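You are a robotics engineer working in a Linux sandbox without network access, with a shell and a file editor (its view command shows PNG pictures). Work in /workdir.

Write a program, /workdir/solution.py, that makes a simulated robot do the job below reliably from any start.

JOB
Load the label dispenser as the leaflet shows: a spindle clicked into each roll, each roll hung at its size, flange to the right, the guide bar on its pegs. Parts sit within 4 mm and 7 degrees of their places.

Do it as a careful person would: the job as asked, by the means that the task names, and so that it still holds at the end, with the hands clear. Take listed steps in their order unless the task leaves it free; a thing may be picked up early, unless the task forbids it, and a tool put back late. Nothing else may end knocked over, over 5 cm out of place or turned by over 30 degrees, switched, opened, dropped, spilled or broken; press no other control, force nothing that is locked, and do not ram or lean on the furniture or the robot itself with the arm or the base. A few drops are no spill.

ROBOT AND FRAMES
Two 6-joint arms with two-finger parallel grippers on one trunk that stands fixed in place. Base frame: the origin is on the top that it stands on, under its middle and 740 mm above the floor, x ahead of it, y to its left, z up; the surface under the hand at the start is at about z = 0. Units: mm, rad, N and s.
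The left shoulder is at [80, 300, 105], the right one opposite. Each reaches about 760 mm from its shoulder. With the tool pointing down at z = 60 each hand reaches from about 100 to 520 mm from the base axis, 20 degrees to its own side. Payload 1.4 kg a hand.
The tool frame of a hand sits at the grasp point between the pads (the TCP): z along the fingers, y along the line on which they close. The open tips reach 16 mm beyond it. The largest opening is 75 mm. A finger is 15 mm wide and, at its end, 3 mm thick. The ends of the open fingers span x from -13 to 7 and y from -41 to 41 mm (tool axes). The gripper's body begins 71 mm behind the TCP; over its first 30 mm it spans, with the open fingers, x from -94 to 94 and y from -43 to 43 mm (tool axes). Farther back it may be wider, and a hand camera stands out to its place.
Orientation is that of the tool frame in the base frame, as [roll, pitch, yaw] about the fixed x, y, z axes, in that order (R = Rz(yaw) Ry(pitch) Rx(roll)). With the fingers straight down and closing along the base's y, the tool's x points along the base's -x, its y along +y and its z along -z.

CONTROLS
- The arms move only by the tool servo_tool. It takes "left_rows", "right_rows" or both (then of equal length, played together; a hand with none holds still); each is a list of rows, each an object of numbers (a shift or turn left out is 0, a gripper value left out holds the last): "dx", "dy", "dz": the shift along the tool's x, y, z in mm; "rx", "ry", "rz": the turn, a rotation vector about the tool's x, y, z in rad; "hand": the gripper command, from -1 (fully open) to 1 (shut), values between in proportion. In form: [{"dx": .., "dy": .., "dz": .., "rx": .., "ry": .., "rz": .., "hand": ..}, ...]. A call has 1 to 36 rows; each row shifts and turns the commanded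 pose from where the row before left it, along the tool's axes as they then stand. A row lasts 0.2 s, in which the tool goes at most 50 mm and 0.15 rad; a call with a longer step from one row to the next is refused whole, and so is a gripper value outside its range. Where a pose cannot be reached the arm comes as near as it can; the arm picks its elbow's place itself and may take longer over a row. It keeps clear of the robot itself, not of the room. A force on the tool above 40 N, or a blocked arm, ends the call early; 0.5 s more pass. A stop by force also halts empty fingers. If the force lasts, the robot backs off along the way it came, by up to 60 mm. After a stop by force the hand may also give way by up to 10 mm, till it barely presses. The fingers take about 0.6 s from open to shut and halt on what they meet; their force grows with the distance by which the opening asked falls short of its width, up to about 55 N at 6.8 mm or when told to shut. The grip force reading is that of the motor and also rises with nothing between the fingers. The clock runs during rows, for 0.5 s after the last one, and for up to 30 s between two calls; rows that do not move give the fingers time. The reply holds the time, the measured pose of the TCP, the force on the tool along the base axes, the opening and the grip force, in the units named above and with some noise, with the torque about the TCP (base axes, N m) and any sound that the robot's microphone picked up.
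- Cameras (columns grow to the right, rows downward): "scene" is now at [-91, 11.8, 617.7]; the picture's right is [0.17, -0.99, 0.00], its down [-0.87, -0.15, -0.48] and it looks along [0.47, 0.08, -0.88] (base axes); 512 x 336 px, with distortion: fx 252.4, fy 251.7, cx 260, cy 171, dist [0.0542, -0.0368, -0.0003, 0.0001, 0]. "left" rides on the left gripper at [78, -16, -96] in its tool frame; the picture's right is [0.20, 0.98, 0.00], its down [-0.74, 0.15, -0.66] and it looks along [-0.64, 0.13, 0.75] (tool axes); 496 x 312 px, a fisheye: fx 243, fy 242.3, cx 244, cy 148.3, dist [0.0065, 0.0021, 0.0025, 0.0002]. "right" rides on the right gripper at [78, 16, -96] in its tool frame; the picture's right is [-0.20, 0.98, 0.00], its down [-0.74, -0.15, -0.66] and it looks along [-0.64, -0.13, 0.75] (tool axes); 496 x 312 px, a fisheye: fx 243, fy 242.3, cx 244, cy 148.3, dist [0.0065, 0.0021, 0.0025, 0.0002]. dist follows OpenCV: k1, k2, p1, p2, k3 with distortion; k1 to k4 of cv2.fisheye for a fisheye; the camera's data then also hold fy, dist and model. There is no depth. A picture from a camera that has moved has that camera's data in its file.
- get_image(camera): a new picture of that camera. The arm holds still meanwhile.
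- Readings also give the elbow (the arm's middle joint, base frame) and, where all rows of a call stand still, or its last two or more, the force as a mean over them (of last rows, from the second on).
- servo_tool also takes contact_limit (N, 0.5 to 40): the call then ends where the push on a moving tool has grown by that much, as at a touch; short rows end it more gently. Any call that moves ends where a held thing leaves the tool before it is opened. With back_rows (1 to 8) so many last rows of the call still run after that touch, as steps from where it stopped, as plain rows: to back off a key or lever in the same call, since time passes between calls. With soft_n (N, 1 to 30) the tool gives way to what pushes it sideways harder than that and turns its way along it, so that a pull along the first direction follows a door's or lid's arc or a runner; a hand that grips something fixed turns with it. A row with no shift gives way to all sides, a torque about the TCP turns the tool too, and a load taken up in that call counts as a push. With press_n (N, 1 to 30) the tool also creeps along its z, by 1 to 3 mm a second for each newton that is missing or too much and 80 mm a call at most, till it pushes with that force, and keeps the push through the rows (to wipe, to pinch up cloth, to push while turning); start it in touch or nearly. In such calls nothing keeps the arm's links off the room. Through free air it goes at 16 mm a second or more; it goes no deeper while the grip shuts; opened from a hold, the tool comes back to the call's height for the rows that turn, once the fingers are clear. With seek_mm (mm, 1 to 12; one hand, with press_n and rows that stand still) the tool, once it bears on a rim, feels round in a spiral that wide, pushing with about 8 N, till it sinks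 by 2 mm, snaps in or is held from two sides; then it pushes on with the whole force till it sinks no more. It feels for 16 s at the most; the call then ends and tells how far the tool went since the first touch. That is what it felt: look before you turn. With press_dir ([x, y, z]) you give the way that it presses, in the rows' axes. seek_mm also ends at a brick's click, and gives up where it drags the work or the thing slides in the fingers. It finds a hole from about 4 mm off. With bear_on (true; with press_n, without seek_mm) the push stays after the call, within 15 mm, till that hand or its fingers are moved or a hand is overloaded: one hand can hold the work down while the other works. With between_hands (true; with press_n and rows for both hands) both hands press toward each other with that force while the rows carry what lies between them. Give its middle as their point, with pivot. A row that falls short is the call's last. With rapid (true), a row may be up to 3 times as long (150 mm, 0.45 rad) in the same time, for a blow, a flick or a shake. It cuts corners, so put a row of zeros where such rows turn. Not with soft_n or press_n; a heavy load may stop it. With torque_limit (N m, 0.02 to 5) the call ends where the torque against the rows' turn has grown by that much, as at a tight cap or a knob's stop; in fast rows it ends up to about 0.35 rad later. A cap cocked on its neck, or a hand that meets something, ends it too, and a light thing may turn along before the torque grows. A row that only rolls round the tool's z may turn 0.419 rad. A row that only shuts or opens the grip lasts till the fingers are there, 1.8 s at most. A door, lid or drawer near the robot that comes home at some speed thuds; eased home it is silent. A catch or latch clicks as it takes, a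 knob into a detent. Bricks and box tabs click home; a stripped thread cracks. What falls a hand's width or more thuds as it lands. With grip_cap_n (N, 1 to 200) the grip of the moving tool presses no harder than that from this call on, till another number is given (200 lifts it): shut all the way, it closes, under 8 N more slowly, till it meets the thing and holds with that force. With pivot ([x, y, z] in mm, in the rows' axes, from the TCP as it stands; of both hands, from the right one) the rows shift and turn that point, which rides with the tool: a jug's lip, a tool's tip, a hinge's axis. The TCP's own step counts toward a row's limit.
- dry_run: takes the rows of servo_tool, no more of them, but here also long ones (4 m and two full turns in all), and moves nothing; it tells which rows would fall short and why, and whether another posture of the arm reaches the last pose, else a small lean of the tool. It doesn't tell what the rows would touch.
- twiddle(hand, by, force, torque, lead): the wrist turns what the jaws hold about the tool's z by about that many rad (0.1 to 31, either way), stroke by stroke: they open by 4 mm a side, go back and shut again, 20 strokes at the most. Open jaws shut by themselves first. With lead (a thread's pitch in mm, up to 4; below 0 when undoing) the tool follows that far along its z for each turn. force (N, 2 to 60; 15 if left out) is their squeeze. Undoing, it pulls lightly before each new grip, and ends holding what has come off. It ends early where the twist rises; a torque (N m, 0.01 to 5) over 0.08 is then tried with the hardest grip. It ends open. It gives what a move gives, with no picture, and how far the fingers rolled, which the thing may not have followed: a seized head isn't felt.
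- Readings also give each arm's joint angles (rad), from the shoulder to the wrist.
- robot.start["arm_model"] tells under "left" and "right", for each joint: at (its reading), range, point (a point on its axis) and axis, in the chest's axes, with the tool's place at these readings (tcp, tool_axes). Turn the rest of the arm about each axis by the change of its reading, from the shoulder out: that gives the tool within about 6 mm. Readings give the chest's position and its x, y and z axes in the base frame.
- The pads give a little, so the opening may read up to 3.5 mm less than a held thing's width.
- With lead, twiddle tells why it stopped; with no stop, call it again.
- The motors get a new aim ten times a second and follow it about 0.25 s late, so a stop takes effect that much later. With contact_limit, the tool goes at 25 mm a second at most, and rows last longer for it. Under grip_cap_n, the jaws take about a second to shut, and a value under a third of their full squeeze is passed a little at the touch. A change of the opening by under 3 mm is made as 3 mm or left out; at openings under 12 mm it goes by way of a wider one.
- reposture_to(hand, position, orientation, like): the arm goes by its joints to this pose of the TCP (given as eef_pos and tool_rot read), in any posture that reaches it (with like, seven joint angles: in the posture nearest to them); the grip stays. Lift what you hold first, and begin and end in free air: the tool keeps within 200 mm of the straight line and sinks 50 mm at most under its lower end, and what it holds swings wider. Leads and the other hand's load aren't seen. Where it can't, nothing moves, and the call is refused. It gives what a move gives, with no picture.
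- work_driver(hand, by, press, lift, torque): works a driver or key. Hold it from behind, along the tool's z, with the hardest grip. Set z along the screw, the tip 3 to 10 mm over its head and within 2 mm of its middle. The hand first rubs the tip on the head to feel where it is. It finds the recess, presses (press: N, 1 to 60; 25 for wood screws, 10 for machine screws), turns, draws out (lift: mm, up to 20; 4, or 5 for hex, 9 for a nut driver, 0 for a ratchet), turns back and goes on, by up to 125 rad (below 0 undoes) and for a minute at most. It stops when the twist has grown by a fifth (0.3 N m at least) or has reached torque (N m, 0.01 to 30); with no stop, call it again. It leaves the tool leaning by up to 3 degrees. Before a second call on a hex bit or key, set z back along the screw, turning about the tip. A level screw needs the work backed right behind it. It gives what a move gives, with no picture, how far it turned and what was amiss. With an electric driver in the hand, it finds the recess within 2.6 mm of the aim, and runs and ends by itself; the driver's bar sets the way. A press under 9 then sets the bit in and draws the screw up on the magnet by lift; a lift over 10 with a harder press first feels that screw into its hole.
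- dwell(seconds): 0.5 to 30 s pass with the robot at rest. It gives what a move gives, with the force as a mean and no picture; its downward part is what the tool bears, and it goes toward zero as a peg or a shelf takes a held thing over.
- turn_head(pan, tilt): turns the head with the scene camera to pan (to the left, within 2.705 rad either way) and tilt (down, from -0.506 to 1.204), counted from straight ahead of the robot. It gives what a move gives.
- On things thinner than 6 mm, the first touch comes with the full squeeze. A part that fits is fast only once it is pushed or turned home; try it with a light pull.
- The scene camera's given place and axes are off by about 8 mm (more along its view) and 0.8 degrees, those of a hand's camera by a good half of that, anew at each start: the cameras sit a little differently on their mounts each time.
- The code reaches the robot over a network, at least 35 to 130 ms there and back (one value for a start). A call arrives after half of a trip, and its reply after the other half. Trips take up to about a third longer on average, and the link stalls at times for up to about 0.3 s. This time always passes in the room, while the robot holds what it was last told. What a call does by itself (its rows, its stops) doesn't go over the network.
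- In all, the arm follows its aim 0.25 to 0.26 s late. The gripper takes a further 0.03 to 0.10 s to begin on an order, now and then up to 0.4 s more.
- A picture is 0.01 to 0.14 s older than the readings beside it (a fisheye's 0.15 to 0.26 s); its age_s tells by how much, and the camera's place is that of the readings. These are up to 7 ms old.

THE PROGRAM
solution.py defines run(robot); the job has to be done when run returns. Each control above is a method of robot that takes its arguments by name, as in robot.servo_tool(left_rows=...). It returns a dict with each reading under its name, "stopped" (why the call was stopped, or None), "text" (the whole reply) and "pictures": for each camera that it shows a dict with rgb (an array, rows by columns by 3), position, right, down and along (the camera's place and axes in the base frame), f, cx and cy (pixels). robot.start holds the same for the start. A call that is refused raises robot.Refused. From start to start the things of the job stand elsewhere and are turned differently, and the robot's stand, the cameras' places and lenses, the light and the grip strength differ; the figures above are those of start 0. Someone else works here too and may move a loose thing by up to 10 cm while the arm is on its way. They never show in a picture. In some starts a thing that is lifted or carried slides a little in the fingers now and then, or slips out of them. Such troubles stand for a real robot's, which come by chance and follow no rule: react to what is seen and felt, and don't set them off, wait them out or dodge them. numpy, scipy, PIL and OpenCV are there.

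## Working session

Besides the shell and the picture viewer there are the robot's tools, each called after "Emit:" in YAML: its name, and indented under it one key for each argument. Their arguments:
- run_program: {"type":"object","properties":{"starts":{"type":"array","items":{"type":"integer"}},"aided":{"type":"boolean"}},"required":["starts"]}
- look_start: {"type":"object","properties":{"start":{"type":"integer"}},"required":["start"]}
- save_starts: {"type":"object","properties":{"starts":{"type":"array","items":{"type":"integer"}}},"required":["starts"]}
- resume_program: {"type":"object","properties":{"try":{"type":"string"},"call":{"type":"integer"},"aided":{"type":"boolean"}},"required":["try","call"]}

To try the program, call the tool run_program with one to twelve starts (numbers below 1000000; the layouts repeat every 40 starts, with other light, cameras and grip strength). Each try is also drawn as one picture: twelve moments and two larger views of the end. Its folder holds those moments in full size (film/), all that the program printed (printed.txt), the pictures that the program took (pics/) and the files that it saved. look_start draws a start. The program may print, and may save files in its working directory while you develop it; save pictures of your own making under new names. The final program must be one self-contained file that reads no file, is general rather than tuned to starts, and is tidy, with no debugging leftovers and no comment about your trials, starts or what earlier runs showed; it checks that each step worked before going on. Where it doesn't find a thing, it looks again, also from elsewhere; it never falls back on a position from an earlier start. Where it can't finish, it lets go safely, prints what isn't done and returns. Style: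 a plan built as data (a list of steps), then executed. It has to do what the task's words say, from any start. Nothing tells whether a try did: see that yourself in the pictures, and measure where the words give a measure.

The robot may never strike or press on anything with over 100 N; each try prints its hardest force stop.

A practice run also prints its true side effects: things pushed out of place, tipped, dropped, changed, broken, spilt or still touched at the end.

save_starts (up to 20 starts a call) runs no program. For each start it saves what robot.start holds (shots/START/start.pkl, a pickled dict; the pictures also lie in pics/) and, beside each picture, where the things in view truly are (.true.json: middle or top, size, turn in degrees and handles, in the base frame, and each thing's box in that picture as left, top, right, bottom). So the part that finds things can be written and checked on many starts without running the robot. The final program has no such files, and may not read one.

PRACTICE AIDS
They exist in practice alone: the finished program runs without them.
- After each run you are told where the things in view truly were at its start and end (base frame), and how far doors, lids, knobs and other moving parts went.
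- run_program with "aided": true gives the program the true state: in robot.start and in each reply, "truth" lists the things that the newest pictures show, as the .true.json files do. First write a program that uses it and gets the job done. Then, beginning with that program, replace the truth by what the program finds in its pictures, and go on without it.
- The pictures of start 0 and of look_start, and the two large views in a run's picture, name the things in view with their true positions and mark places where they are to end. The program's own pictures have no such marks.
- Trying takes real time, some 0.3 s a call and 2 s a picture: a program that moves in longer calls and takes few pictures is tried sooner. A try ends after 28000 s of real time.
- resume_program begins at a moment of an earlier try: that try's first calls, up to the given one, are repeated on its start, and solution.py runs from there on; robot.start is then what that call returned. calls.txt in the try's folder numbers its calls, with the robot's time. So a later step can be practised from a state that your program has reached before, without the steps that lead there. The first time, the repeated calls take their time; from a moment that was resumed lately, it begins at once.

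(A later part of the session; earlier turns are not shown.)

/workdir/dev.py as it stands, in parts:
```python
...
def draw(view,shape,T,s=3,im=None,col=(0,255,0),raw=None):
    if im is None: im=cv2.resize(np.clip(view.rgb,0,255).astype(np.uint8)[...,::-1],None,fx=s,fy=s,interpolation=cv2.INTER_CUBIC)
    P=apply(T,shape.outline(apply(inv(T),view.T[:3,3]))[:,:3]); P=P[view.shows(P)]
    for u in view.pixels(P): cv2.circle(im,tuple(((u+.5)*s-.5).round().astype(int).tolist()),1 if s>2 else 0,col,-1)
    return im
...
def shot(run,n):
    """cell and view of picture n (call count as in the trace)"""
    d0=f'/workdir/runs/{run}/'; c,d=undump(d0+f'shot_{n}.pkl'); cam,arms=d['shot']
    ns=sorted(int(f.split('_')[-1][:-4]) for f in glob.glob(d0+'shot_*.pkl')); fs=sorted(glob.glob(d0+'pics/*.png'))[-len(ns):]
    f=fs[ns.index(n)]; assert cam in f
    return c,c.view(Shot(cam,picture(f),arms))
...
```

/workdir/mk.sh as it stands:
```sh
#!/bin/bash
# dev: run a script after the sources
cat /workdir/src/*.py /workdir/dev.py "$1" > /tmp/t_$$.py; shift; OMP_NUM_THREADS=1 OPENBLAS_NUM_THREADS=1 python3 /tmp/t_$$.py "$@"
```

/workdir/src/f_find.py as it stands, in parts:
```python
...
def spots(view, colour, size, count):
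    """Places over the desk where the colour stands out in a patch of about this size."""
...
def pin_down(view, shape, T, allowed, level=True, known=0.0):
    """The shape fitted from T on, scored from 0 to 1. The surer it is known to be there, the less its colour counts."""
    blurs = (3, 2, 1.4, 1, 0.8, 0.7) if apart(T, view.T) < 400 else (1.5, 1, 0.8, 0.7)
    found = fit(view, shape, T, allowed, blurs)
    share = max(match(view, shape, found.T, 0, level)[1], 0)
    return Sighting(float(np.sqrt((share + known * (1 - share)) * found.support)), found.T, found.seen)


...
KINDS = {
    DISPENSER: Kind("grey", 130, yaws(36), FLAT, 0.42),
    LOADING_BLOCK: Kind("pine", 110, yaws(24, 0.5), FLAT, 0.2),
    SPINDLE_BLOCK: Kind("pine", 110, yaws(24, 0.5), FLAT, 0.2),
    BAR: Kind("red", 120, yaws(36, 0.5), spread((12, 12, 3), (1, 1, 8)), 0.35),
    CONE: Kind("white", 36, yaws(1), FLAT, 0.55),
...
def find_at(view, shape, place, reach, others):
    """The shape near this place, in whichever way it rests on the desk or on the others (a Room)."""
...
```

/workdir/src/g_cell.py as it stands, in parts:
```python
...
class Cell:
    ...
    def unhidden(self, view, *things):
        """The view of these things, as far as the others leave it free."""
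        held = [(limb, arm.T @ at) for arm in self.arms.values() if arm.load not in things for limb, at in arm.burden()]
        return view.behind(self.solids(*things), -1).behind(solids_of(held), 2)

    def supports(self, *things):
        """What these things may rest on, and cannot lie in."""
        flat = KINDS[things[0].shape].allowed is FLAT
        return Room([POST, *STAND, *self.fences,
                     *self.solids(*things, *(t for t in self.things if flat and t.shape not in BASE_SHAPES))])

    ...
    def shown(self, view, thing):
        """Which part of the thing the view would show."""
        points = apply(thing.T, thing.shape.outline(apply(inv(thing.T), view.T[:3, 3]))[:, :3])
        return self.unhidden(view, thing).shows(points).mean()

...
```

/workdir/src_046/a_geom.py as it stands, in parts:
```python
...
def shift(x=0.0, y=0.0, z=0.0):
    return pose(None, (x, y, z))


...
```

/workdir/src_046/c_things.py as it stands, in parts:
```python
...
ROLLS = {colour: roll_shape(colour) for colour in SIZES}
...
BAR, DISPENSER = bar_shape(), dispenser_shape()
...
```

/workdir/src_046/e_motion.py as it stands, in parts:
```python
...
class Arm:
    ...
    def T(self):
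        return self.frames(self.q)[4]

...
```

Emit:
run_program:
  starts: [61,212,258,223,204,73,80,85,93]
  aided: true

```text
start 61: the program ran to its end; ended at 975 s after 549 calls; force stops 0; side effects: none; picture: runs/047_start61/film.png
truly, at the start (base frame, mm): dispenser base middle [312.0, 43.0, 32.0], turned -125.0 degrees; label roll middle [238.0, 288.0, 28.0], turned -101.0 degrees; label roll middle [316.0, 273.0, 28.0], turned -51.0 degrees; label roll middle [159.0, 302.0, 28.0], turned -1.0 degrees; guide bar middle [142.0, 93.0, 6.0], turned -82.0 degrees; roll spindle middle [130.0, -210.0, 15.0], turned -159.0 degrees; roll spindle middle [235.0, -229.0, 15.0], turned -133.0 degrees; roll spindle middle [368.0, -257.0, 15.0], turned 174.0 degrees; cone holder middle [400.0, -322.0, 21.0], turned -90.0 degrees; cone holder middle [315.0, -322.0, 21.0], turned -90.0 degrees; cone dish middle [399.0, -405.0, 6.0], turned -90.0 degrees; cone dish middle [307.0, -405.0, 6.0], turned -90.0 degrees; loading block middle [238.0, 288.0, 9.0], turned -101.0 degrees; cone holder middle [230.0, -322.0, 21.0], turned -90.0 degrees; spindle block middle [310.0, -150.0, 9.0], turned -90.0 degrees; cone dish middle [215.0, -405.0, 6.0], turned -90.0 degrees
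truly, at the end (base frame, mm): dispenser base middle [312.0, 43.0, 32.0], turned -125.0 degrees; label roll middle [364.0, 96.0, 52.0], turned -36.0 degrees; label roll middle [322.0, 36.0, 52.0], turned 145.0 degrees; label roll middle [280.0, -23.0, 52.0], turned -36.0 degrees; guide bar middle [289.0, 59.0, 21.0], turned 55.0 degrees; roll spindle middle [364.0, 95.0, 52.0], turned 145.0 degrees; roll spindle middle [322.0, 34.0, 52.0], turned 145.0 degrees; roll spindle middle [279.0, -24.0, 52.0], turned -35.0 degrees
The dispenser is loaded.

start 212: the program ran to its end; ended at 964 s after 589 calls; force stops 0; side effects: none; picture: runs/047_start212/film.png
truly, at the start (base frame, mm): dispenser base middle [294.0, -43.0, 32.0], turned -89.0 degrees; label roll middle [311.0, 209.0, 19.0], turned 151.0 degrees; label roll middle [429.0, 234.0, 10.0], turned 24.0 degrees; label roll middle [222.0, 238.0, 10.0], turned 23.0 degrees; guide bar middle [170.0, -44.0, 6.0], turned -71.0 degrees; roll spindle middle [223.0, -263.0, 28.0], turned 86.0 degrees; roll spindle middle [303.0, -269.0, 28.0], turned 86.0 degrees; roll spindle middle [388.0, -41.0, 15.0], turned 148.0 degrees; spindle block middle [303.0, -269.0, 9.0], turned -94.0 degrees; cone holder middle [400.0, -422.0, 21.0], turned -90.0 degrees; cone holder middle [315.0, -422.0, 21.0], turned -90.0 degrees; loading block middle [302.0, 149.0, 9.0], turned -88.0 degrees; cone holder middle [230.0, -422.0, 21.0], turned -90.0 degrees; cone dish middle [399.0, -505.0, 6.0], turned -90.0 degrees; cone dish middle [307.0, -505.0, 6.0], turned -90.0 degrees; label dispenser leaflet middle [546.0, -45.0, 133.0], turned -91.0 degrees
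truly, at the end (base frame, mm): dispenser base middle [294.0, -43.0, 32.0], turned -89.0 degrees; label roll middle [304.0, 31.0, 52.0], turned -179.0 degrees; label roll middle [307.0, -40.0, 52.0], turned 1.0 degrees; label roll middle [308.0, -113.0, 52.0], turned -178.0 degrees; guide bar middle [266.0, -43.0, 21.0], turned -89.0 degrees; roll spindle middle [308.0, -114.0, 52.0], turned 2.0 degrees; roll spindle middle [307.0, -42.0, 52.0], turned -179.0 degrees; roll spindle middle [304.0, 29.0, 52.0], turned 1.0 degrees
The dispenser is loaded.

start 258: the program ran to its end; ended at 1047 s after 632 calls; force stops 0; side effects: none; picture: runs/047_start258/film.png
truly, at the start (base frame, mm): dispenser base middle [338.0, -23.0, 32.0], turned 180.0 degrees; label roll middle [314.0, 354.0, 10.0], turned -16.0 degrees; label roll middle [409.0, 348.0, 10.0], turned 121.0 degrees; label roll middle [254.0, 235.0, 24.0], turned 128.0 degrees; guide bar middle [156.0, 65.0, 6.0], turned -84.0 degrees; roll spindle middle [240.0, -185.0, 28.0], turned 107.0 degrees; roll spindle middle [316.0, -161.0, 28.0], turned 107.0 degrees; roll spindle middle [393.0, -138.0, 28.0], turned 107.0 degrees; cone holder middle [400.0, -322.0, 21.0], turned -90.0 degrees; cone holder middle [315.0, -322.0, 21.0], turned -90.0 degrees; cone dish middle [399.0, -405.0, 6.0], turned -90.0 degrees; loading block middle [339.0, 165.0, 9.0], turned -106.0 degrees; cone dish middle [307.0, -405.0, 6.0], turned -90.0 degrees; spindle block middle [316.0, -161.0, 9.0], turned -73.0 degrees; cone holder middle [230.0, -322.0, 21.0], turned -90.0 degrees; cone dish middle [215.0, -405.0, 6.0], turned -90.0 degrees
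truly, at the end (base frame, mm): dispenser base middle [340.0, 20.0, 32.0], turned -178.0 degrees; label roll middle [413.0, 11.0, 52.0], turned -88.0 degrees; label roll middle [341.0, 8.0, 52.0], turned -89.0 degrees; label roll middle [271.0, 6.0, 52.0], turned -89.0 degrees; guide bar middle [339.0, 48.0, 21.0], turned -178.0 degrees; roll spindle middle [269.0, 6.0, 52.0], turned 91.0 degrees; roll spindle middle [339.0, 8.0, 52.0], turned 91.0 degrees; roll spindle middle [411.0, 11.0, 52.0], turned -88.0 degrees
check the work, with the hands clear: the dispenser is not where it was
hang roll M at its size: the dispenser is not where it was
hang roll M at its size: the dispenser is not where it was
hang roll M at its size: the dispenser is not where it was
hang roll M at its size: the dispenser is not where it was
hang roll M at its size: the dispenser is not where it was
Not done: hang roll M at its size; hang roll L at its size; hang roll XL at its size; put the guide bar on its pegs; check the work, with the hands clear

start 223: the program ran to its end; ended at 993 s after 601 calls; force stops 0; side effects: none; picture: runs/047_start223/film.png
truly, at the start (base frame, mm): dispenser base middle [285.0, 68.0, 32.0], turned -95.0 degrees; label roll middle [319.0, 301.0, 28.0], turned -115.0 degrees; label roll middle [440.0, 276.0, 23.0], turned 140.0 degrees; label roll middle [253.0, 356.0, 28.0], turned 173.0 degrees; guide bar middle [146.0, 45.0, 6.0], turned -85.0 degrees; roll spindle middle [231.0, -122.0, 28.0], turned 89.0 degrees; roll spindle middle [274.0, -249.0, 15.0], turned -54.0 degrees; roll spindle middle [346.0, -236.0, 15.0], turned -125.0 degrees; cone holder middle [400.0, -322.0, 21.0], turned -90.0 degrees; cone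 holder middle [315.0, -322.0, 21.0], turned -90.0 degrees; loading block middle [319.0, 301.0, 9.0], turned -115.0 degrees; cone dish middle [399.0, -405.0, 6.0], turned -90.0 degrees; cone dish middle [307.0, -405.0, 6.0], turned -90.0 degrees; cone holder middle [230.0, -322.0, 21.0], turned -90.0 degrees; spindle block middle [311.0, -124.0, 9.0], turned -91.0 degrees; cone dish middle [215.0, -405.0, 6.0], turned -90.0 degrees
truly, at the end (base frame, mm): dispenser base middle [285.0, 68.0, 32.0], turned -95.0 degrees; label roll middle [303.0, 142.0, 52.0], turned -5.0 degrees; label roll middle [297.0, 69.0, 52.0], turned 175.0 degrees; label roll middle [290.0, -2.0, 52.0], turned -5.0 degrees; guide bar middle [257.0, 71.0, 21.0], turned -95.0 degrees; roll spindle middle [303.0, 140.0, 52.0], turned 175.0 degrees; roll spindle middle [290.0, -3.0, 52.0], turned -5.0 degrees; roll spindle middle [297.0, 67.0, 52.0], turned -5.0 degrees
put the guide bar on its pegs: the guide bar is not where it was
The dispenser is loaded.

start 204: the program ran to its end; ended at 920 s after 584 calls; force stops 0; side effects: none; picture: runs/047_start204/film.png
truly, at the start (base frame, mm): dispenser base middle [298.0, 47.0, 32.0], turned -91.0 degrees; label roll middle [320.0, 277.0, 28.0], turned -96.0 degrees; label roll middle [409.0, 148.0, 10.0], turned 73.0 degrees; label roll middle [240.0, 310.0, 28.0], turned 13.0 degrees; guide bar middle [148.0, 17.0, 6.0], turned -100.0 degrees; roll spindle middle [176.0, -224.0, 15.0], turned 152.0 degrees; roll spindle middle [280.0, -153.0, 28.0], turned 85.0 degrees; roll spindle middle [413.0, 13.0, 15.0], turned -175.0 degrees; cone holder middle [400.0, -322.0, 21.0], turned -90.0 degrees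; loading block middle [320.0, 277.0, 9.0], turned -96.0 degrees; cone holder middle [315.0, -322.0, 21.0], turned -90.0 degrees; cone dish middle [399.0, -405.0, 6.0], turned -90.0 degrees; cone dish middle [307.0, -405.0, 6.0], turned -90.0 degrees; cone holder middle [230.0, -322.0, 21.0], turned -90.0 degrees; spindle block middle [280.0, -153.0, 9.0], turned -95.0 degrees; cone dish middle [215.0, -405.0, 6.0], turned -90.0 degrees
truly, at the end (base frame, mm): dispenser base middle [298.0, 47.0, 32.0], turned -91.0 degrees; label roll middle [311.0, 120.0, 52.0], turned -1.0 degrees; label roll middle [310.0, 49.0, 52.0], turned 179.0 degrees; label roll middle [310.0, -24.0, 52.0], turned 179.0 degrees; guide bar middle [270.0, 47.0, 21.0], turned -91.0 degrees; roll spindle middle [310.0, -25.0, 52.0], turned -1.0 degrees; roll spindle middle [310.0, 47.0, 52.0], turned -1.0 degrees; roll spindle middle [311.0, 118.0, 52.0], turned -1.0 degrees
The dispenser is loaded.

start 73: the program ran to its end; ended at 948 s after 560 calls; force stops 0; side effects: none; picture: runs/047_start73/film.png
truly, at the start (base frame, mm): dispenser base middle [288.0, -50.0, 32.0], turned -90.0 degrees; label roll middle [201.0, 168.0, 28.0], turned -74.0 degrees; label roll middle [399.0, 48.0, 10.0], turned 169.0 degrees; label roll middle [116.0, 123.0, 28.0], turned 127.0 degrees; guide bar middle [136.0, -48.0, 6.0], turned 63.0 degrees; roll spindle middle [230.0, -250.0, 28.0], turned 90.0 degrees; roll spindle middle [222.0, -335.0, 15.0], turned 65.0 degrees; roll spindle middle [391.0, -316.0, 15.0], turned 129.0 degrees; spindle block middle [310.0, -250.0, 9.0], turned -90.0 degrees; cone holder middle [400.0, -422.0, 21.0], turned -90.0 degrees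; cone holder middle [315.0, -422.0, 21.0], turned -90.0 degrees; cone holder middle [230.0, -422.0, 21.0], turned -90.0 degrees; cone dish middle [399.0, -505.0, 6.0], turned -90.0 degrees; cone dish middle [307.0, -505.0, 6.0], turned -90.0 degrees; loading block middle [201.0, 168.0, 9.0], turned -74.0 degrees; cone dish middle [215.0, -505.0, 6.0], turned -90.0 degrees
truly, at the end (base frame, mm): dispenser base middle [287.0, -50.0, 32.0], turned -90.0 degrees; label roll middle [301.0, 23.0, 52.0], turned 180.0 degrees; label roll middle [300.0, -47.0, 52.0], turned -180.0 degrees; label roll middle [299.0, -120.0, 52.0], turned 0.0 degrees; guide bar middle [260.0, -51.0, 21.0], turned 90.0 degrees; roll spindle middle [301.0, 22.0, 52.0], turned 0.0 degrees; roll spindle middle [300.0, -49.0, 52.0], turned -180.0 degrees; roll spindle middle [299.0, -121.0, 52.0], turned 0.0 degrees
The dispenser is loaded.

start 80: the program ran to its end; ended at 1057 s after 646 calls; force stops 0; side effects: none; picture: runs/047_start80/film.png
truly, at the start (base frame, mm): dispenser base middle [290.0, 24.0, 32.0], turned -86.0 degrees; label roll middle [257.0, 266.0, 28.0], turned -78.0 degrees; label roll middle [432.0, 170.0, 10.0], turned 10.0 degrees; label roll middle [179.0, 250.0, 28.0], turned 22.0 degrees; guide bar middle [156.0, 67.0, 6.0], turned 112.0 degrees; roll spindle middle [299.0, -214.0, 15.0], turned 105.0 degrees; roll spindle middle [429.0, -271.0, 15.0], turned -68.0 degrees; roll spindle middle [427.0, -34.0, 15.0], turned -33.0 degrees; cone holder middle [400.0, -322.0, 21.0], turned -90.0 degrees; cone holder middle [315.0, -322.0, 21.0], turned -90.0 degrees; cone dish middle [399.0, -405.0, 6.0], turned -90.0 degrees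; loading block middle [257.0, 266.0, 9.0], turned -78.0 degrees; cone dish middle [307.0, -405.0, 6.0], turned -90.0 degrees; cone holder middle [230.0, -322.0, 21.0], turned -90.0 degrees; spindle block middle [310.0, -150.0, 9.0], turned -90.0 degrees; cone dish middle [215.0, -405.0, 6.0], turned -90.0 degrees
truly, at the end (base frame, mm): dispenser base middle [290.0, 24.0, 32.0], turned -86.0 degrees; label roll middle [298.0, 99.0, 52.0], turned 4.0 degrees; label roll middle [303.0, 27.0, 52.0], turned 4.0 degrees; label roll middle [307.0, -44.0, 52.0], turned -176.0 degrees; guide bar middle [263.0, 22.0, 21.0], turned 94.0 degrees; roll spindle middle [303.0, 26.0, 52.0], turned -176.0 degrees; roll spindle middle [307.0, -45.0, 52.0], turned 4.0 degrees; roll spindle middle [298.0, 98.0, 52.0], turned -176.0 degrees
stand a spindle in roll M: the spindle stops 12 mm above its place
The dispenser is loaded.

start 85: the program ran to its end; ended at 253 s after 96 calls; force stops 0; side effects: none; picture: runs/047_start85/film.png
truly, at the start (base frame, mm): dispenser base middle [245.0, -35.0, 32.0], turned -90.0 degrees; label roll middle [273.0, 243.0, 28.0], turned -88.0 degrees; label roll middle [374.0, 67.0, 10.0], turned -151.0 degrees; label roll middle [157.0, 269.0, 24.0], turned 100.0 degrees; guide bar middle [94.0, 59.0, 6.0], turned 99.0 degrees; roll spindle middle [316.0, -269.0, 15.0], turned 21.0 degrees; roll spindle middle [260.0, -200.0, 28.0], turned 90.0 degrees; roll spindle middle [340.0, -200.0, 28.0], turned 90.0 degrees; cone holder middle [350.0, -372.0, 21.0], turned -90.0 degrees; loading block middle [273.0, 243.0, 9.0], turned -88.0 degrees; cone holder middle [265.0, -372.0, 21.0], turned -90.0 degrees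; spindle block middle [260.0, -200.0, 9.0], turned -90.0 degrees; cone dish middle [349.0, -455.0, 6.0], turned -90.0 degrees; cone dish middle [257.0, -455.0, 6.0], turned -90.0 degrees; cone holder middle [180.0, -372.0, 21.0], turned -90.0 degrees; label dispenser leaflet middle [529.0, 59.0, 133.0], turned -90.0 degrees
truly, at the end (base frame, mm): dispenser base middle [245.0, -35.0, 32.0], turned -90.0 degrees; label roll middle [273.0, 243.0, 28.0], turned -88.0 degrees; label roll middle [374.0, 67.0, 10.0], turned -151.0 degrees; label roll middle [157.0, 269.0, 24.0], turned 100.0 degrees; guide bar middle [94.0, 59.0, 6.0], turned 99.0 degrees; roll spindle middle [316.0, -269.0, 15.0], turned 21.0 degrees; roll spindle middle [260.0, -200.0, 28.0], turned 90.0 degrees; roll spindle middle [340.0, -200.0, 28.0], turned 90.0 degrees
lay roll M on the loading block: no camera can be brought over the white roll
lay roll M on the loading block: no camera can be brought over the white roll
lay roll M on the loading block: no camera can be brought over the white roll
lay roll M on the loading block: no camera can be brought over the white roll
lay roll M on the loading block: no camera can be brought over the white roll
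lay roll M on the loading block: no camera can be brought over the white roll
Not done: lay roll M on the loading block; stand a spindle in roll M; click the spindle into roll M; hang roll M at its size; lay roll L on the loading block; stand a spindle in roll L; click the spindle into roll L; hang roll L at its size; lay roll XL on the loading block; stand a spindle in roll XL; click the spindle into roll XL; hang roll XL at its size; put the guide bar on its pegs; check the work, with the hands clear

start 93: the program ran to its end; ended at 987 s after 596 calls; force stops 0; side effects: none; picture: runs/047_start93/film.png
truly, at the start (base frame, mm): dispenser base middle [288.0, 50.0, 32.0], turned -90.0 degrees; label roll middle [319.0, 296.0, 28.0], turned -105.0 degrees; label roll middle [404.0, 168.0, 10.0], turned 162.0 degrees; label roll middle [240.0, 298.0, 28.0], turned 71.0 degrees; guide bar middle [110.0, 94.0, 6.0], turned -111.0 degrees; roll spindle middle [151.0, -117.0, 28.0], turned 89.0 degrees; roll spindle middle [378.0, -233.0, 15.0], turned -77.0 degrees; roll spindle middle [407.0, -113.0, 15.0], turned 10.0 degrees; cone holder middle [400.0, -322.0, 21.0], turned -90.0 degrees; loading block middle [319.0, 296.0, 9.0], turned -105.0 degrees; cone holder middle [315.0, -322.0, 21.0], turned -90.0 degrees; cone dish middle [399.0, -405.0, 6.0], turned -90.0 degrees; cone dish middle [307.0, -405.0, 6.0], turned -90.0 degrees; cone holder middle [230.0, -322.0, 21.0], turned -90.0 degrees; cone dish middle [215.0, -405.0, 6.0], turned -90.0 degrees; spindle block middle [231.0, -118.0, 9.0], turned -91.0 degrees
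truly, at the end (base frame, mm): dispenser base middle [287.0, 50.0, 32.0], turned -90.0 degrees; label roll middle [300.0, 124.0, 52.0], turned 0.0 degrees; label roll middle [300.0, 53.0, 52.0], turned 0.0 degrees; label roll middle [300.0, -20.0, 52.0], turned 180.0 degrees; guide bar middle [260.0, 50.0, 21.0], turned -90.0 degrees; roll spindle middle [300.0, 52.0, 52.0], turned 180.0 degrees; roll spindle middle [300.0, -21.0, 52.0], turned 0.0 degrees; roll spindle middle [300.0, 122.0, 52.0], turned 180.0 degrees
The dispenser is loaded.
```

```bash
cd /workdir; tail -40 runs/047_start258/trace.txt | cut -c1-160; echo; cut -c1-160 runs/047_start85/trace.txt | tail -50
```

```text
[857s c528 p528] == put the guide bar on its pegs
[857s c528 p528] guide bar take L w14z3t0x108 tilt0 c2.4
[863s c532 p532]   sight guide bar 0.88 [156.26  65.78   5.49] 0 err [ 0.3  0.8 -0.5] t0
[869s c537 p532]   shut left 13.2
[874s c541 p541]   in hand 0.86 [-0.17 -0.23 -0.56  0.02 -0.03 -0.2 ] err [0.5 1.  1.4] t0
[874s c541 p541] == put the guide bar on its pegs
[874s c541 p541] guide bar put L w14z2t0x108 tilt0 c4.3
[883s c544 p544]   in hand 0.86 [-0.07  0.12 -1.33 -0.23  0.47  0.06] err [ 0.4  2.3 -0.7] t0
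[883s c544 p544]   sight dispenser 0.8 [341.44  11.32  -0.23] 0 err [ 1.   3.7 -0.2] t0
[889s c551 p551]   in hand 0.88 [-0.81  0.57 -0.02  0.11  0.21  0.25] err [-0.3  1.4 -1.7] t1
[889s c551 p551]   sight dispenser 0.73 [341.09  10.83   0.27] 0 err [0.7 3.2 0.3] t0
[900s c561 p551]    lower [-0.39  0.13  5.64] [-1.3 -1.   1.4]
[902s c562 p551]    lower [-0.07  0.49 -0.13] [-1.8 -0.4  2. ]
[902s c562 p551]    peck [0. 0. 0.] -0.13
[905s c563 p551]    swept (0, np.float64(-0.25760682679797337)) [-1.47  0.04  7.54]
[908s c564 p551]    swept (1.6, np.float64(0.13762287671629372)) [-0.49 -0.69  9.56]
[912s c565 p551]    swept (-1.6, np.float64(-0.66837922816631)) [-0.19  0.42  8.27]
[915s c567 p551]    lower [-0.17  0.4   1.97] [-1.3 -0.8  1.6]
[916s c568 p551]    lower [-0.84 -0.58 -0.63] [-1.   0.5  1.8]
[920s c572 p572]   clings? 0.89 0.77
[923s c575 p575]   sight dispenser 0.71 [340.19  10.62  -0.05] 0 err [-0.3  3.   0. ] t0
[923s c575 p575]   sight guide bar 0.88 [339.33  50.2   20.6 ] 0 err [ 0.3  2.2 -0.4] t0
[923s c575 p575] == check the work, with the hands clear
[940s c581 p581]   sight dispenser 0.41 [ 303.42 -599.85   -0.17] 0 err [ -49.  -619.7   -0.1] t0
[940s c581 p581] TROUBLE the dispenser is not where it was
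[949s c587 p587] == hang roll M at its size
[958s c590 p590]   sight dispenser 0.32 [ 298.66 -599.35    0.89] 0 err [ -28.8 -619.4    0.9] t0
[958s c590 p590] TROUBLE the dispenser is not where it was
[967s c596 p596] == hang roll M at its size
[978s c599 p599]   sight dispenser 0.32 [ 301.1  -599.07    0.05] 0 err [ -51.5 -618.9    0. ] t0
[978s c599 p599] TROUBLE the dispenser is not where it was
[989s c605 p605] == hang roll M at its size
[998s c608 p608]   sight dispenser 0.4 [ 303.39 -599.77   -0.12] 0 err [ -49.1 -619.6   -0.1] t0
[998s c608 p608] TROUBLE the dispenser is not where it was
[1008s c614 p614] == hang roll M at its size
[1016s c617 p617]   sight dispenser 0.35 [ 322.84 -605.19   -0.22] 0 err [ -29.6 -625.    -0.2] t0
[1016s c617 p617] TROUBLE the dispenser is not where it was
[1026s c623 p623] == hang roll M at its size
[1036s c626 p626]   sight dispenser 0.32 [ 301.05 -599.3     0.6 ] 0 err [ -51.5 -619.2    0.6] t0
[1036s c626 p626] TROUBLE the dispenser is not where it was

[201s c71 p71]   sight spindle 0.69 [ 260.14 -198.59   27.97] 0 err [ 0.1  1.4 -0. ] t0
[201s c71 p71] == lay roll M on the loading block
[201s c71 p71] TROUBLE no camera can be brought over the white roll
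[211s c76 p76]   sight guide bar 0.78 [94.72 60.88  6.28] 0 err [0.7 1.9 0.3] t0
[211s c76 p76]   sight white roll 0.84 [560.28 484.14  27.53] 51 err [287.3 241.1  -0.5] t0
[211s c76 p76]   sight black roll 0.71 [371.54  68.87   9.87] 0 err [-2.5  1.9 -0.1] t0
[211s c76 p76]   sight blue roll 0.81 [156.35 272.36  24.5 ] 33 err [-0.6  3.4  0.5] t34
[211s c76 p76]   sight spindle 0.81 [ 313.48 -266.51   14.6 ] 66 err [-2.5  2.5 -0.4] t67
[211s c76 p76]   sight spindle 0.7 [ 338.93 -197.7    27.98] 0 err [-1.1  2.3 -0. ] t0
[211s c76 p76]   sight spindle 0.69 [ 260.1  -198.68   27.97] 0 err [ 0.1  1.3 -0. ] t0
[211s c76 p76] == lay roll M on the loading block
[211s c76 p76] TROUBLE no camera can be brought over the white roll
[221s c81 p81]   sight guide bar 0.79 [94.78 60.82  6.27] 0 err [0.8 1.8 0.3] t0
[221s c81 p81]   sight white roll 0.85 [560.41 484.25  27.32] 51 err [287.4 241.3  -0.7] t0
[221s c81 p81]   sight black roll 0.7 [371.49  69.08   9.88] 0 err [-2.5  2.1 -0.1] t0
[221s c81 p81]   sight blue roll 0.81 [156.39 272.35  24.53] 33 err [-0.6  3.3  0.5] t34
[221s c81 p81]   sight spindle 0.81 [ 313.58 -266.47   14.61] 66 err [-2.4  2.5 -0.4] t67
[221s c81 p81]   sight spindle 0.71 [ 339.   -197.87   27.97] 0 err [-1.   2.1 -0. ] t0
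[221s c81 p81]   sight spindle 0.69 [ 260.12 -198.74   27.97] 0 err [ 0.1  1.3 -0. ] t0
[221s c81 p81] == lay roll M on the loading block
[221s c81 p81] TROUBLE no camera can be brought over the white roll
[231s c86 p86]   sight guide bar 0.79 [94.74 60.89  6.29] 0 err [0.7 1.9 0.3] t0
[231s c86 p86]   sight white roll 0.84 [560.72 484.32  27.33] 51 err [287.7 241.3  -0.7] t0
[231s c86 p86]   sight black roll 0.71 [371.66  69.12   9.89] 0 err [-2.3  2.1 -0.1] t0
[231s c86 p86]   sight blue roll 0.81 [156.43 272.2   24.52] 33 err [-0.6  3.2  0.5] t34
[231s c86 p86]   sight spindle 0.81 [ 313.3  -266.4    14.59] 66 err [-2.7  2.6 -0.4] t67
[231s c86 p86]   sight spindle 0.7 [ 338.96 -197.75   27.98] 0 err [-1.   2.2 -0. ] t0
[231s c86 p86]   sight spindle 0.69 [ 260.1  -198.66   27.98] 0 err [ 0.1  1.3 -0. ] t0
[231s c86 p86] == lay roll M on the loading block
[231s c86 p86] TROUBLE no camera can be brought over the white roll
[242s c91 p91]   sight guide bar 0.79 [94.76 60.86  6.29] 0 err [0.8 1.9 0.3] t0
[242s c91 p91]   sight white roll 0.84 [560.51 484.5   27.06] 51 err [287.5 241.5  -0.9] t0
[242s c91 p91]   sight black roll 0.7 [371.46  68.86   9.87] 0 err [-2.5  1.9 -0.1] t0
[242s c91 p91]   sight blue roll 0.81 [156.41 272.39  24.54] 33 err [-0.6  3.4  0.5] t34
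[242s c91 p91]   sight spindle 0.81 [ 313.45 -266.47   14.6 ] 66 err [-2.6  2.5 -0.4] t67
[242s c91 p91]   sight spindle 0.71 [ 338.98 -197.74   27.98] 0 err [-1.   2.3 -0. ] t0
[242s c91 p91]   sight spindle 0.69 [ 260.13 -198.69   27.97] 0 err [ 0.1  1.3 -0. ] t0
[242s c91 p91] == lay roll M on the loading block
[242s c91 p91] TROUBLE no camera can be brought over the white roll
[253s c96 p96]   sight guide bar 0.79 [94.74 60.83  6.26] 0 err [0.7 1.8 0.3] t0
[253s c96 p96]   sight white roll 0.84 [553.91 486.58  24.71] 52 err [280.9 243.6  -3.3] t0
[253s c96 p96]   sight black roll 0.7 [371.62  69.01   9.88] 0 err [-2.4  2.  -0.1] t0
[253s c96 p96]   sight blue roll 0.81 [156.39 272.38  24.54] 33 err [-0.6  3.4  0.5] t34
[253s c96 p96]   sight spindle 0.81 [ 313.35 -266.36   14.6 ] 66 err [-2.7  2.6 -0.4] t67
[253s c96 p96]   sight spindle 0.71 [ 338.96 -197.73   27.98] 0 err [-1.   2.3 -0. ] t0
[253s c96 p96]   sight spindle 0.7 [ 260.13 -198.69   27.97] 0 err [ 0.1  1.3 -0. ] t0
[253s c96 p96]   sight white roll 0.83 [559.   483.21  28.76] 51 err [286.  240.2   0.8] t0
[253s c96 p96]   sight spindle 0.81 [ 313.31 -266.34   14.6 ] 66 err [-2.7  2.7 -0.4] t67
[253s c96 p96]   sight spindle 0.71 [ 338.93 -197.76   27.98] 0 err [-1.1  2.2 -0. ] t0
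[253s c96 p96]   sight spindle 0.69 [ 260.12 -198.66   27.98] 0 err [ 0.1  1.3 -0. ] t0
```

View /workdir/runs/047_start258/film.png

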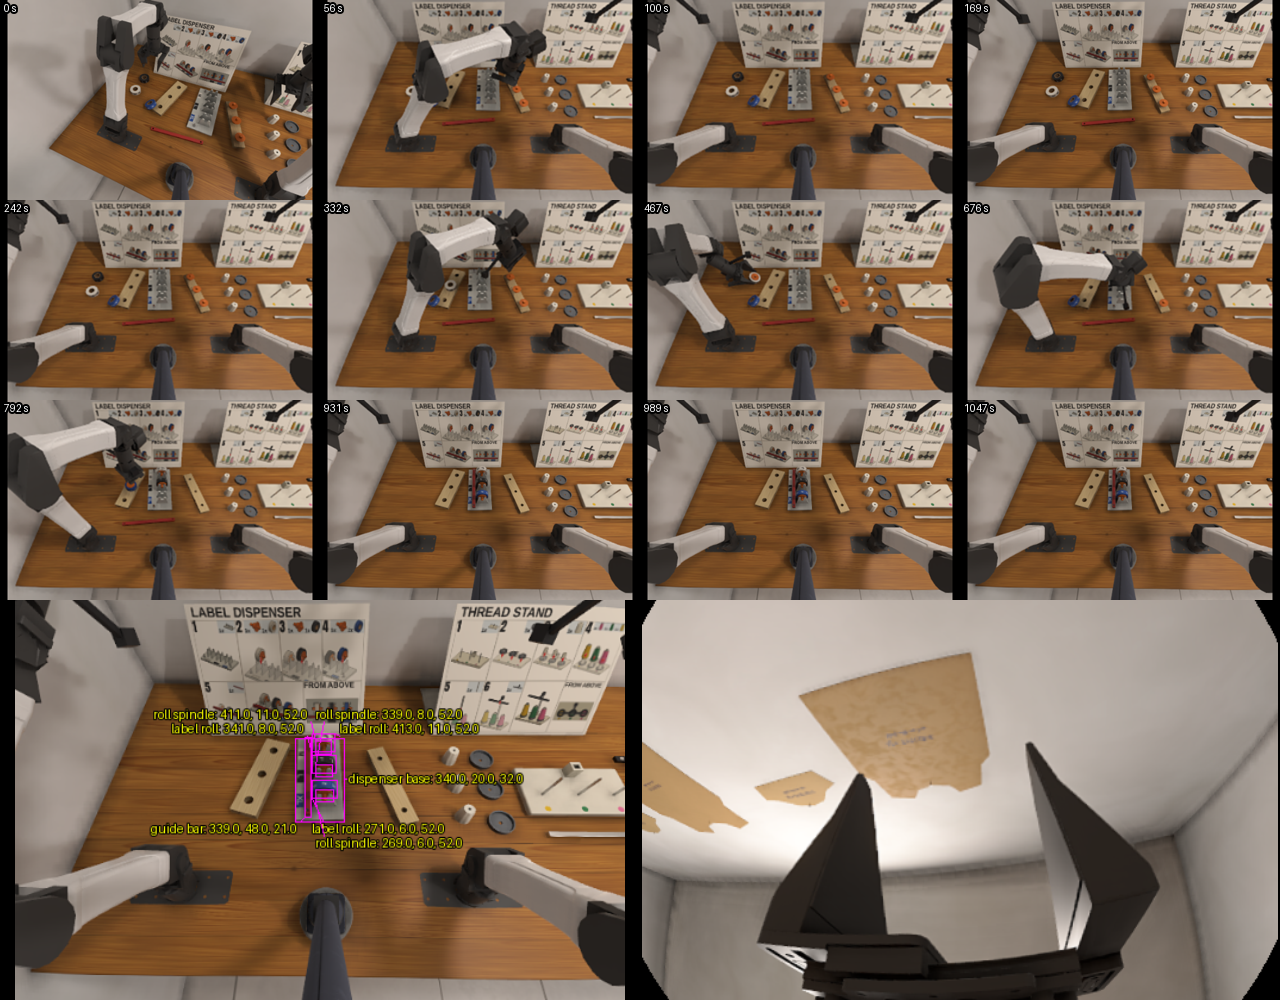

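```bash
cd /workdir && ls runs/047_start258/shot_5[78]*; ls runs/047_start85/shot_* | tr '\n' ' '; head -40 runs/047_start85/trace.txt | cut -c1-150; cat > x.py <<'EOF'
c,v=shot('047_start258',578); d=c['dispenser']; old=d.T
u=c.unhidden(v,d); k=KINDS[DISPENSER]
print('at old',pin_down(u,DISPENSER,old,k.allowed)[::2], c.shown(v,d))
plain=copy.copy(v); plain.depth=v.depth*(v.depth>5e3); u=c.unhidden(plain,d)
for p in spots(u,k.colour,k.size,20):
    s=find_at(u,DISPENSER,p,.55*k.size,c.supports(d)); print(p,round(s.score,2),s.T[:3,3],round(s.seen,2))
cv2.imwrite('v/a.png',draw(u,DISPENSER,old,2))
EOF
./mk.sh x.py
```

```text
runs/047_start258/shot_572.pkl
runs/047_start258/shot_575.pkl
runs/047_start258/shot_578.pkl
runs/047_start258/shot_581.pkl
runs/047_start258/shot_587.pkl
runs/047_start85/shot_10.pkl runs/047_start85/shot_14.pkl runs/047_start85/shot_18.pkl runs/047_start85/shot_21.pkl runs/047_start85/shot_24.pkl runs/047_start85/shot_27.pkl runs/047_start85/shot_30.pkl runs/047_start85/shot_33.pkl runs/047_start85/shot_36.pkl runs/047_start85/shot_40.pkl runs/047_start85/shot_43.pkl runs/047_start85/shot_46.pkl runs/047_start85/shot_49.pkl runs/047_start85/shot_5.pkl runs/047_start85/shot_52.pkl runs/047_start85/shot_55.pkl runs/047_start85/shot_58.pkl runs/047_start85/shot_60.pkl runs/047_start85/shot_62.pkl runs/047_start85/shot_65.pkl runs/047_start85/shot_7.pkl runs/047_start85/shot_71.pkl runs/047_start85/shot_76.pkl runs/047_start85/shot_81.pkl runs/047_start85/shot_86.pkl runs/047_start85/shot_91.pkl runs/047_start85/shot_96.pkl [0s c0 p0] == look around
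[11s c7 p7] scene 0.7 1.0 [ 2.75 -0.16 -3.24  0.07 -1.88  0.04]
[22s c10 p10] left 0.64 0.69 [-4.18  7.17  1.15 -0.93  3.54 -1.45]
[33s c14 p14] left 0.75 0.98 [-0.43  1.   -0.47  0.86  0.12  0.14]
[44s c18 p18] left 0.72 0.96 [ 8.39 -2.77 -1.78 -0.38 -0.71  0.47]
[53s c21 p21] left 0.78 0.5 [-0.46 -2.12  2.84 -0.34 -0.05 -0.19]
[62s c24 p24] left 0.67 0.7 [ 1.55  1.25 -0.71  0.06 -0.2   0.2 ]
[69s c27 p27] left 0.73 0.99 [-1.54  0.41  1.33 -0.3   0.39  0.15]
[74s c30 p30] left 0.68 0.99 [-0.44 -1.22  0.43  0.07  0.02  0.06]
[81s c33 p33] scene 0.7 1.0 [ 0.98 -0.11 -0.65 -0.07 -1.25  0.04]
[93s c36 p36] right 0.66 0.62 [ 2.7  13.56 16.7   2.31 -2.69 -0.97]
[106s c40 p40] right 0.66 1.0 [ 0.31 15.85  3.38  2.76 -0.46  0.12]
[116s c43 p43] right 0.71 0.79 [ 0.58  3.39 -2.28 -0.   -0.55 -0.21]
[126s c46 p46] right 0.67 0.97 [ 1.66 -2.41  0.65 -0.37  0.19 -0.72]
[136s c49 p49] right 0.66 0.98 [-4.92 -1.73  0.91 -0.76  1.22  0.6 ]
[144s c52 p52] right 0.63 0.98 [-1.03  1.34  1.11  0.27  0.02  0.21]
[152s c55 p55] right 0.66 0.76 [-0.12  0.35  0.32  0.15 -0.05 -0.16]
[159s c58 p58] scene 0.7 1.0 [ 0.82 -0.16 -0.47 -0.08 -0.96 -0.1 ]
[159s c58 p58] [[ 0.18  0.49  0.84 -3.66  2.19  1.43  3.11 -0.76  0.58 -0.56 -0.16 -0.   -0.66  2.38  1.71  0.27 -0.91]
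 [-0.81  0.49  0.01  4.54 -1.77 -2.06  0.28  0.62  0.88 -0.82  0.48 -0.22 -0.7  -2.44  3.19 -0.9  -0.72]]
[159s c58 p58] [1.39 2.98 1.61 3.3  1.63 2.87 3.58 2.1  1.47 2.77 3.69 2.94 5.71 2.52 2.27 1.3  1.4 ]
[167s c62 p62]   sight white roll 0.83 [559.01 483.09  28.98] 52 err [286.  240.1   1. ] t0
[167s c62 p62]   sight black roll 0.7 [371.61  68.96   9.88] 0 err [-2.4  2.  -0.1] t0
[167s c62 p62]   sight blue roll 0.77 [157.88 274.27  20.29] 27 err [ 0.9  5.3 -3.7] t34
[167s c62 p62]   sight spindle 0.81 [ 313.61 -266.63   14.6 ] 66 err [-2.4  2.4 -0.4] t67
[167s c62 p62]   sight spindle 0.7 [ 338.9  -197.82   27.99] 0 err [-1.1  2.2 -0. ] t0
[167s c62 p62]   sight spindle 0.68 [ 260.12 -198.57   27.98] 0 err [ 0.1  1.4 -0. ] t0
[167s c62 p62] == lay roll M on the loading block
[191s c65 p65]   sight loading block 0.79 [273.33 245.43   0.71] 0 err [0.3 2.4 0.7] t0
[191s c65 p65]   sight blue roll 0.8 [156.84 270.95  23.76] 34 err [-0.2  2.  -0.2] t34
[191s c65 p65] == lay roll M on the loading block
[197s c66 p65] TROUBLE no camera can be brought over the white roll
[201s c71 p71]   sight guide bar 0.78 [94.73 60.86  6.31] 0 err [0.7 1.9 0.3] t0
[201s c71 p71]   sight white roll 0.84 [561.12 483.92  27.88] 51 err [288.1 240.9  -0.1] t0
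[201s c71 p71]   sight black roll 0.71 [371.62  69.08   9.88] 0 err [-2.4  2.1 -0.1] t0
[201s c71 p71]   sight blue roll 0.81 [156.41 272.38  24.53] 33 err [-0.6  3.4  0.5] t34
[201s c71 p71]   sight spindle 0.8 [ 313.39 -266.46   14.61] 66 err [-2.6  2.5 -0.4] t67
[201s c71 p71]   sight spindle 0.71 [ 338.97 -197.75   27.98] 0 err [-1.   2.2 -0. ] t0
[201s c71 p71]   sight spindle 0.69 [ 260.14 -198.59   27.97] 0 err [ 0.1  1.4 -0. ] t0
[201s c71 p71] == lay roll M on the loading block
at old (0.6671586755244927, 0.5399159663865546) 0.5488958990536278
[ 296. -520.   22.] 0.45 [ 304.86 -589.21   -0.07] 0.9
[240.   0.  22.] 0.0 [240.   0.   0.] 0.0
[ 388. -388.   22.] 0.0 [ 388. -388.    0.] 0.0
[ 204. -388.   22.] 0.11 [ 272.69 -475.33   -0.29] 0.98
```

```bash
cd /workdir && cat > x.py <<'EOF'
c,v=shot('047_start85',62)
im=cv2.resize(np.clip(v.rgb,0,255).astype(np.uint8)[...,::-1],None,fx=2,fy=2,interpolation=cv2.INTER_CUBIC)
im=draw(v,ROLLS['white'],c['white roll'].T if c['white roll'].T is not None else shift(559,483,28),2,im)
m=cv2.resize((v.depth<5e3).astype(np.uint8),None,fx=2,fy=2,interpolation=cv2.INTER_NEAREST)>0
im2=im.copy(); im2[m]=im2[m]//2+np.array([100,0,0],np.uint8)
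cv2.imwrite('v/a.png',np.vstack([im,im2]))
for f in c.fences: print(f.corners.min(0),f.corners.max(0))
EOF
./mk.sh x.py
```

```text
[ 637. -900.    0.] [1200.  900.  900.]
[-400.  496.    0.] [900. 796. 900.]
[ 432. -700.    0.] [ 732. -676.  275.]
[ 432. -676.    0.] [ 732. -652.  275.]
[ 432. -652.    0.] [ 732. -628.  275.]
[ 432. -628.    0.] [ 732. -604.  275.]
[ 432. -604.    0.] [ 732. -580.  275.]
[ 432. -580.    0.] [ 732. -556.  275.]
[ 432. -556.    0.] [ 732. -532.  275.]
[ 432. -532.    0.] [ 732. -508.  275.]
[ 432. -508.    0.] [ 732. -484.  275.]
[ 432. -484.    0.] [ 732. -460.  275.]
[ 432. -460.    0.] [ 732. -436.  275.]
[ 432. -436.    0.] [ 732. -412.  275.]
[ 432. -412.    0.] [ 732. -388.  275.]
[ 556. -196.    0.] [ 856. -172.  275.]
[ 428. -172.    0.] [ 728. -148.  275.]
[ 428. -148.    0.] [ 728. -124.  275.]
[ 428. -124.    0.] [ 728. -100.  275.]
[ 428. -100.    0.] [728. -76. 275.]
[428. -76.   0.] [728. -52. 275.]
[428. -52.   0.] [728. -28. 275.]
[428. -28.   0.] [728.  -4. 275.]
[428.  -4.   0.] [728.  20. 275.]
[428.  20.   0.] [728.  44. 275.]
[428.  44.   0.] [728.  68. 275.]
[428.  68.   0.] [728.  92. 275.]
[428.  92.   0.] [728. 116. 275.]
[428. 116.   0.] [728. 140. 275.]
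[428. 140.   0.] [728. 164. 275.]
[428. 164.   0.] [728. 188. 275.]
[428. 188.   0.] [728. 212. 275.]
[428. 212.   0.] [728. 236. 275.]
[428. 236.   0.] [728. 260. 275.]
[428. 260.   0.] [728. 284. 275.]
[464. 284.   0.] [764. 308. 275.]
[540. 308.   0.] [840. 332. 275.]
```

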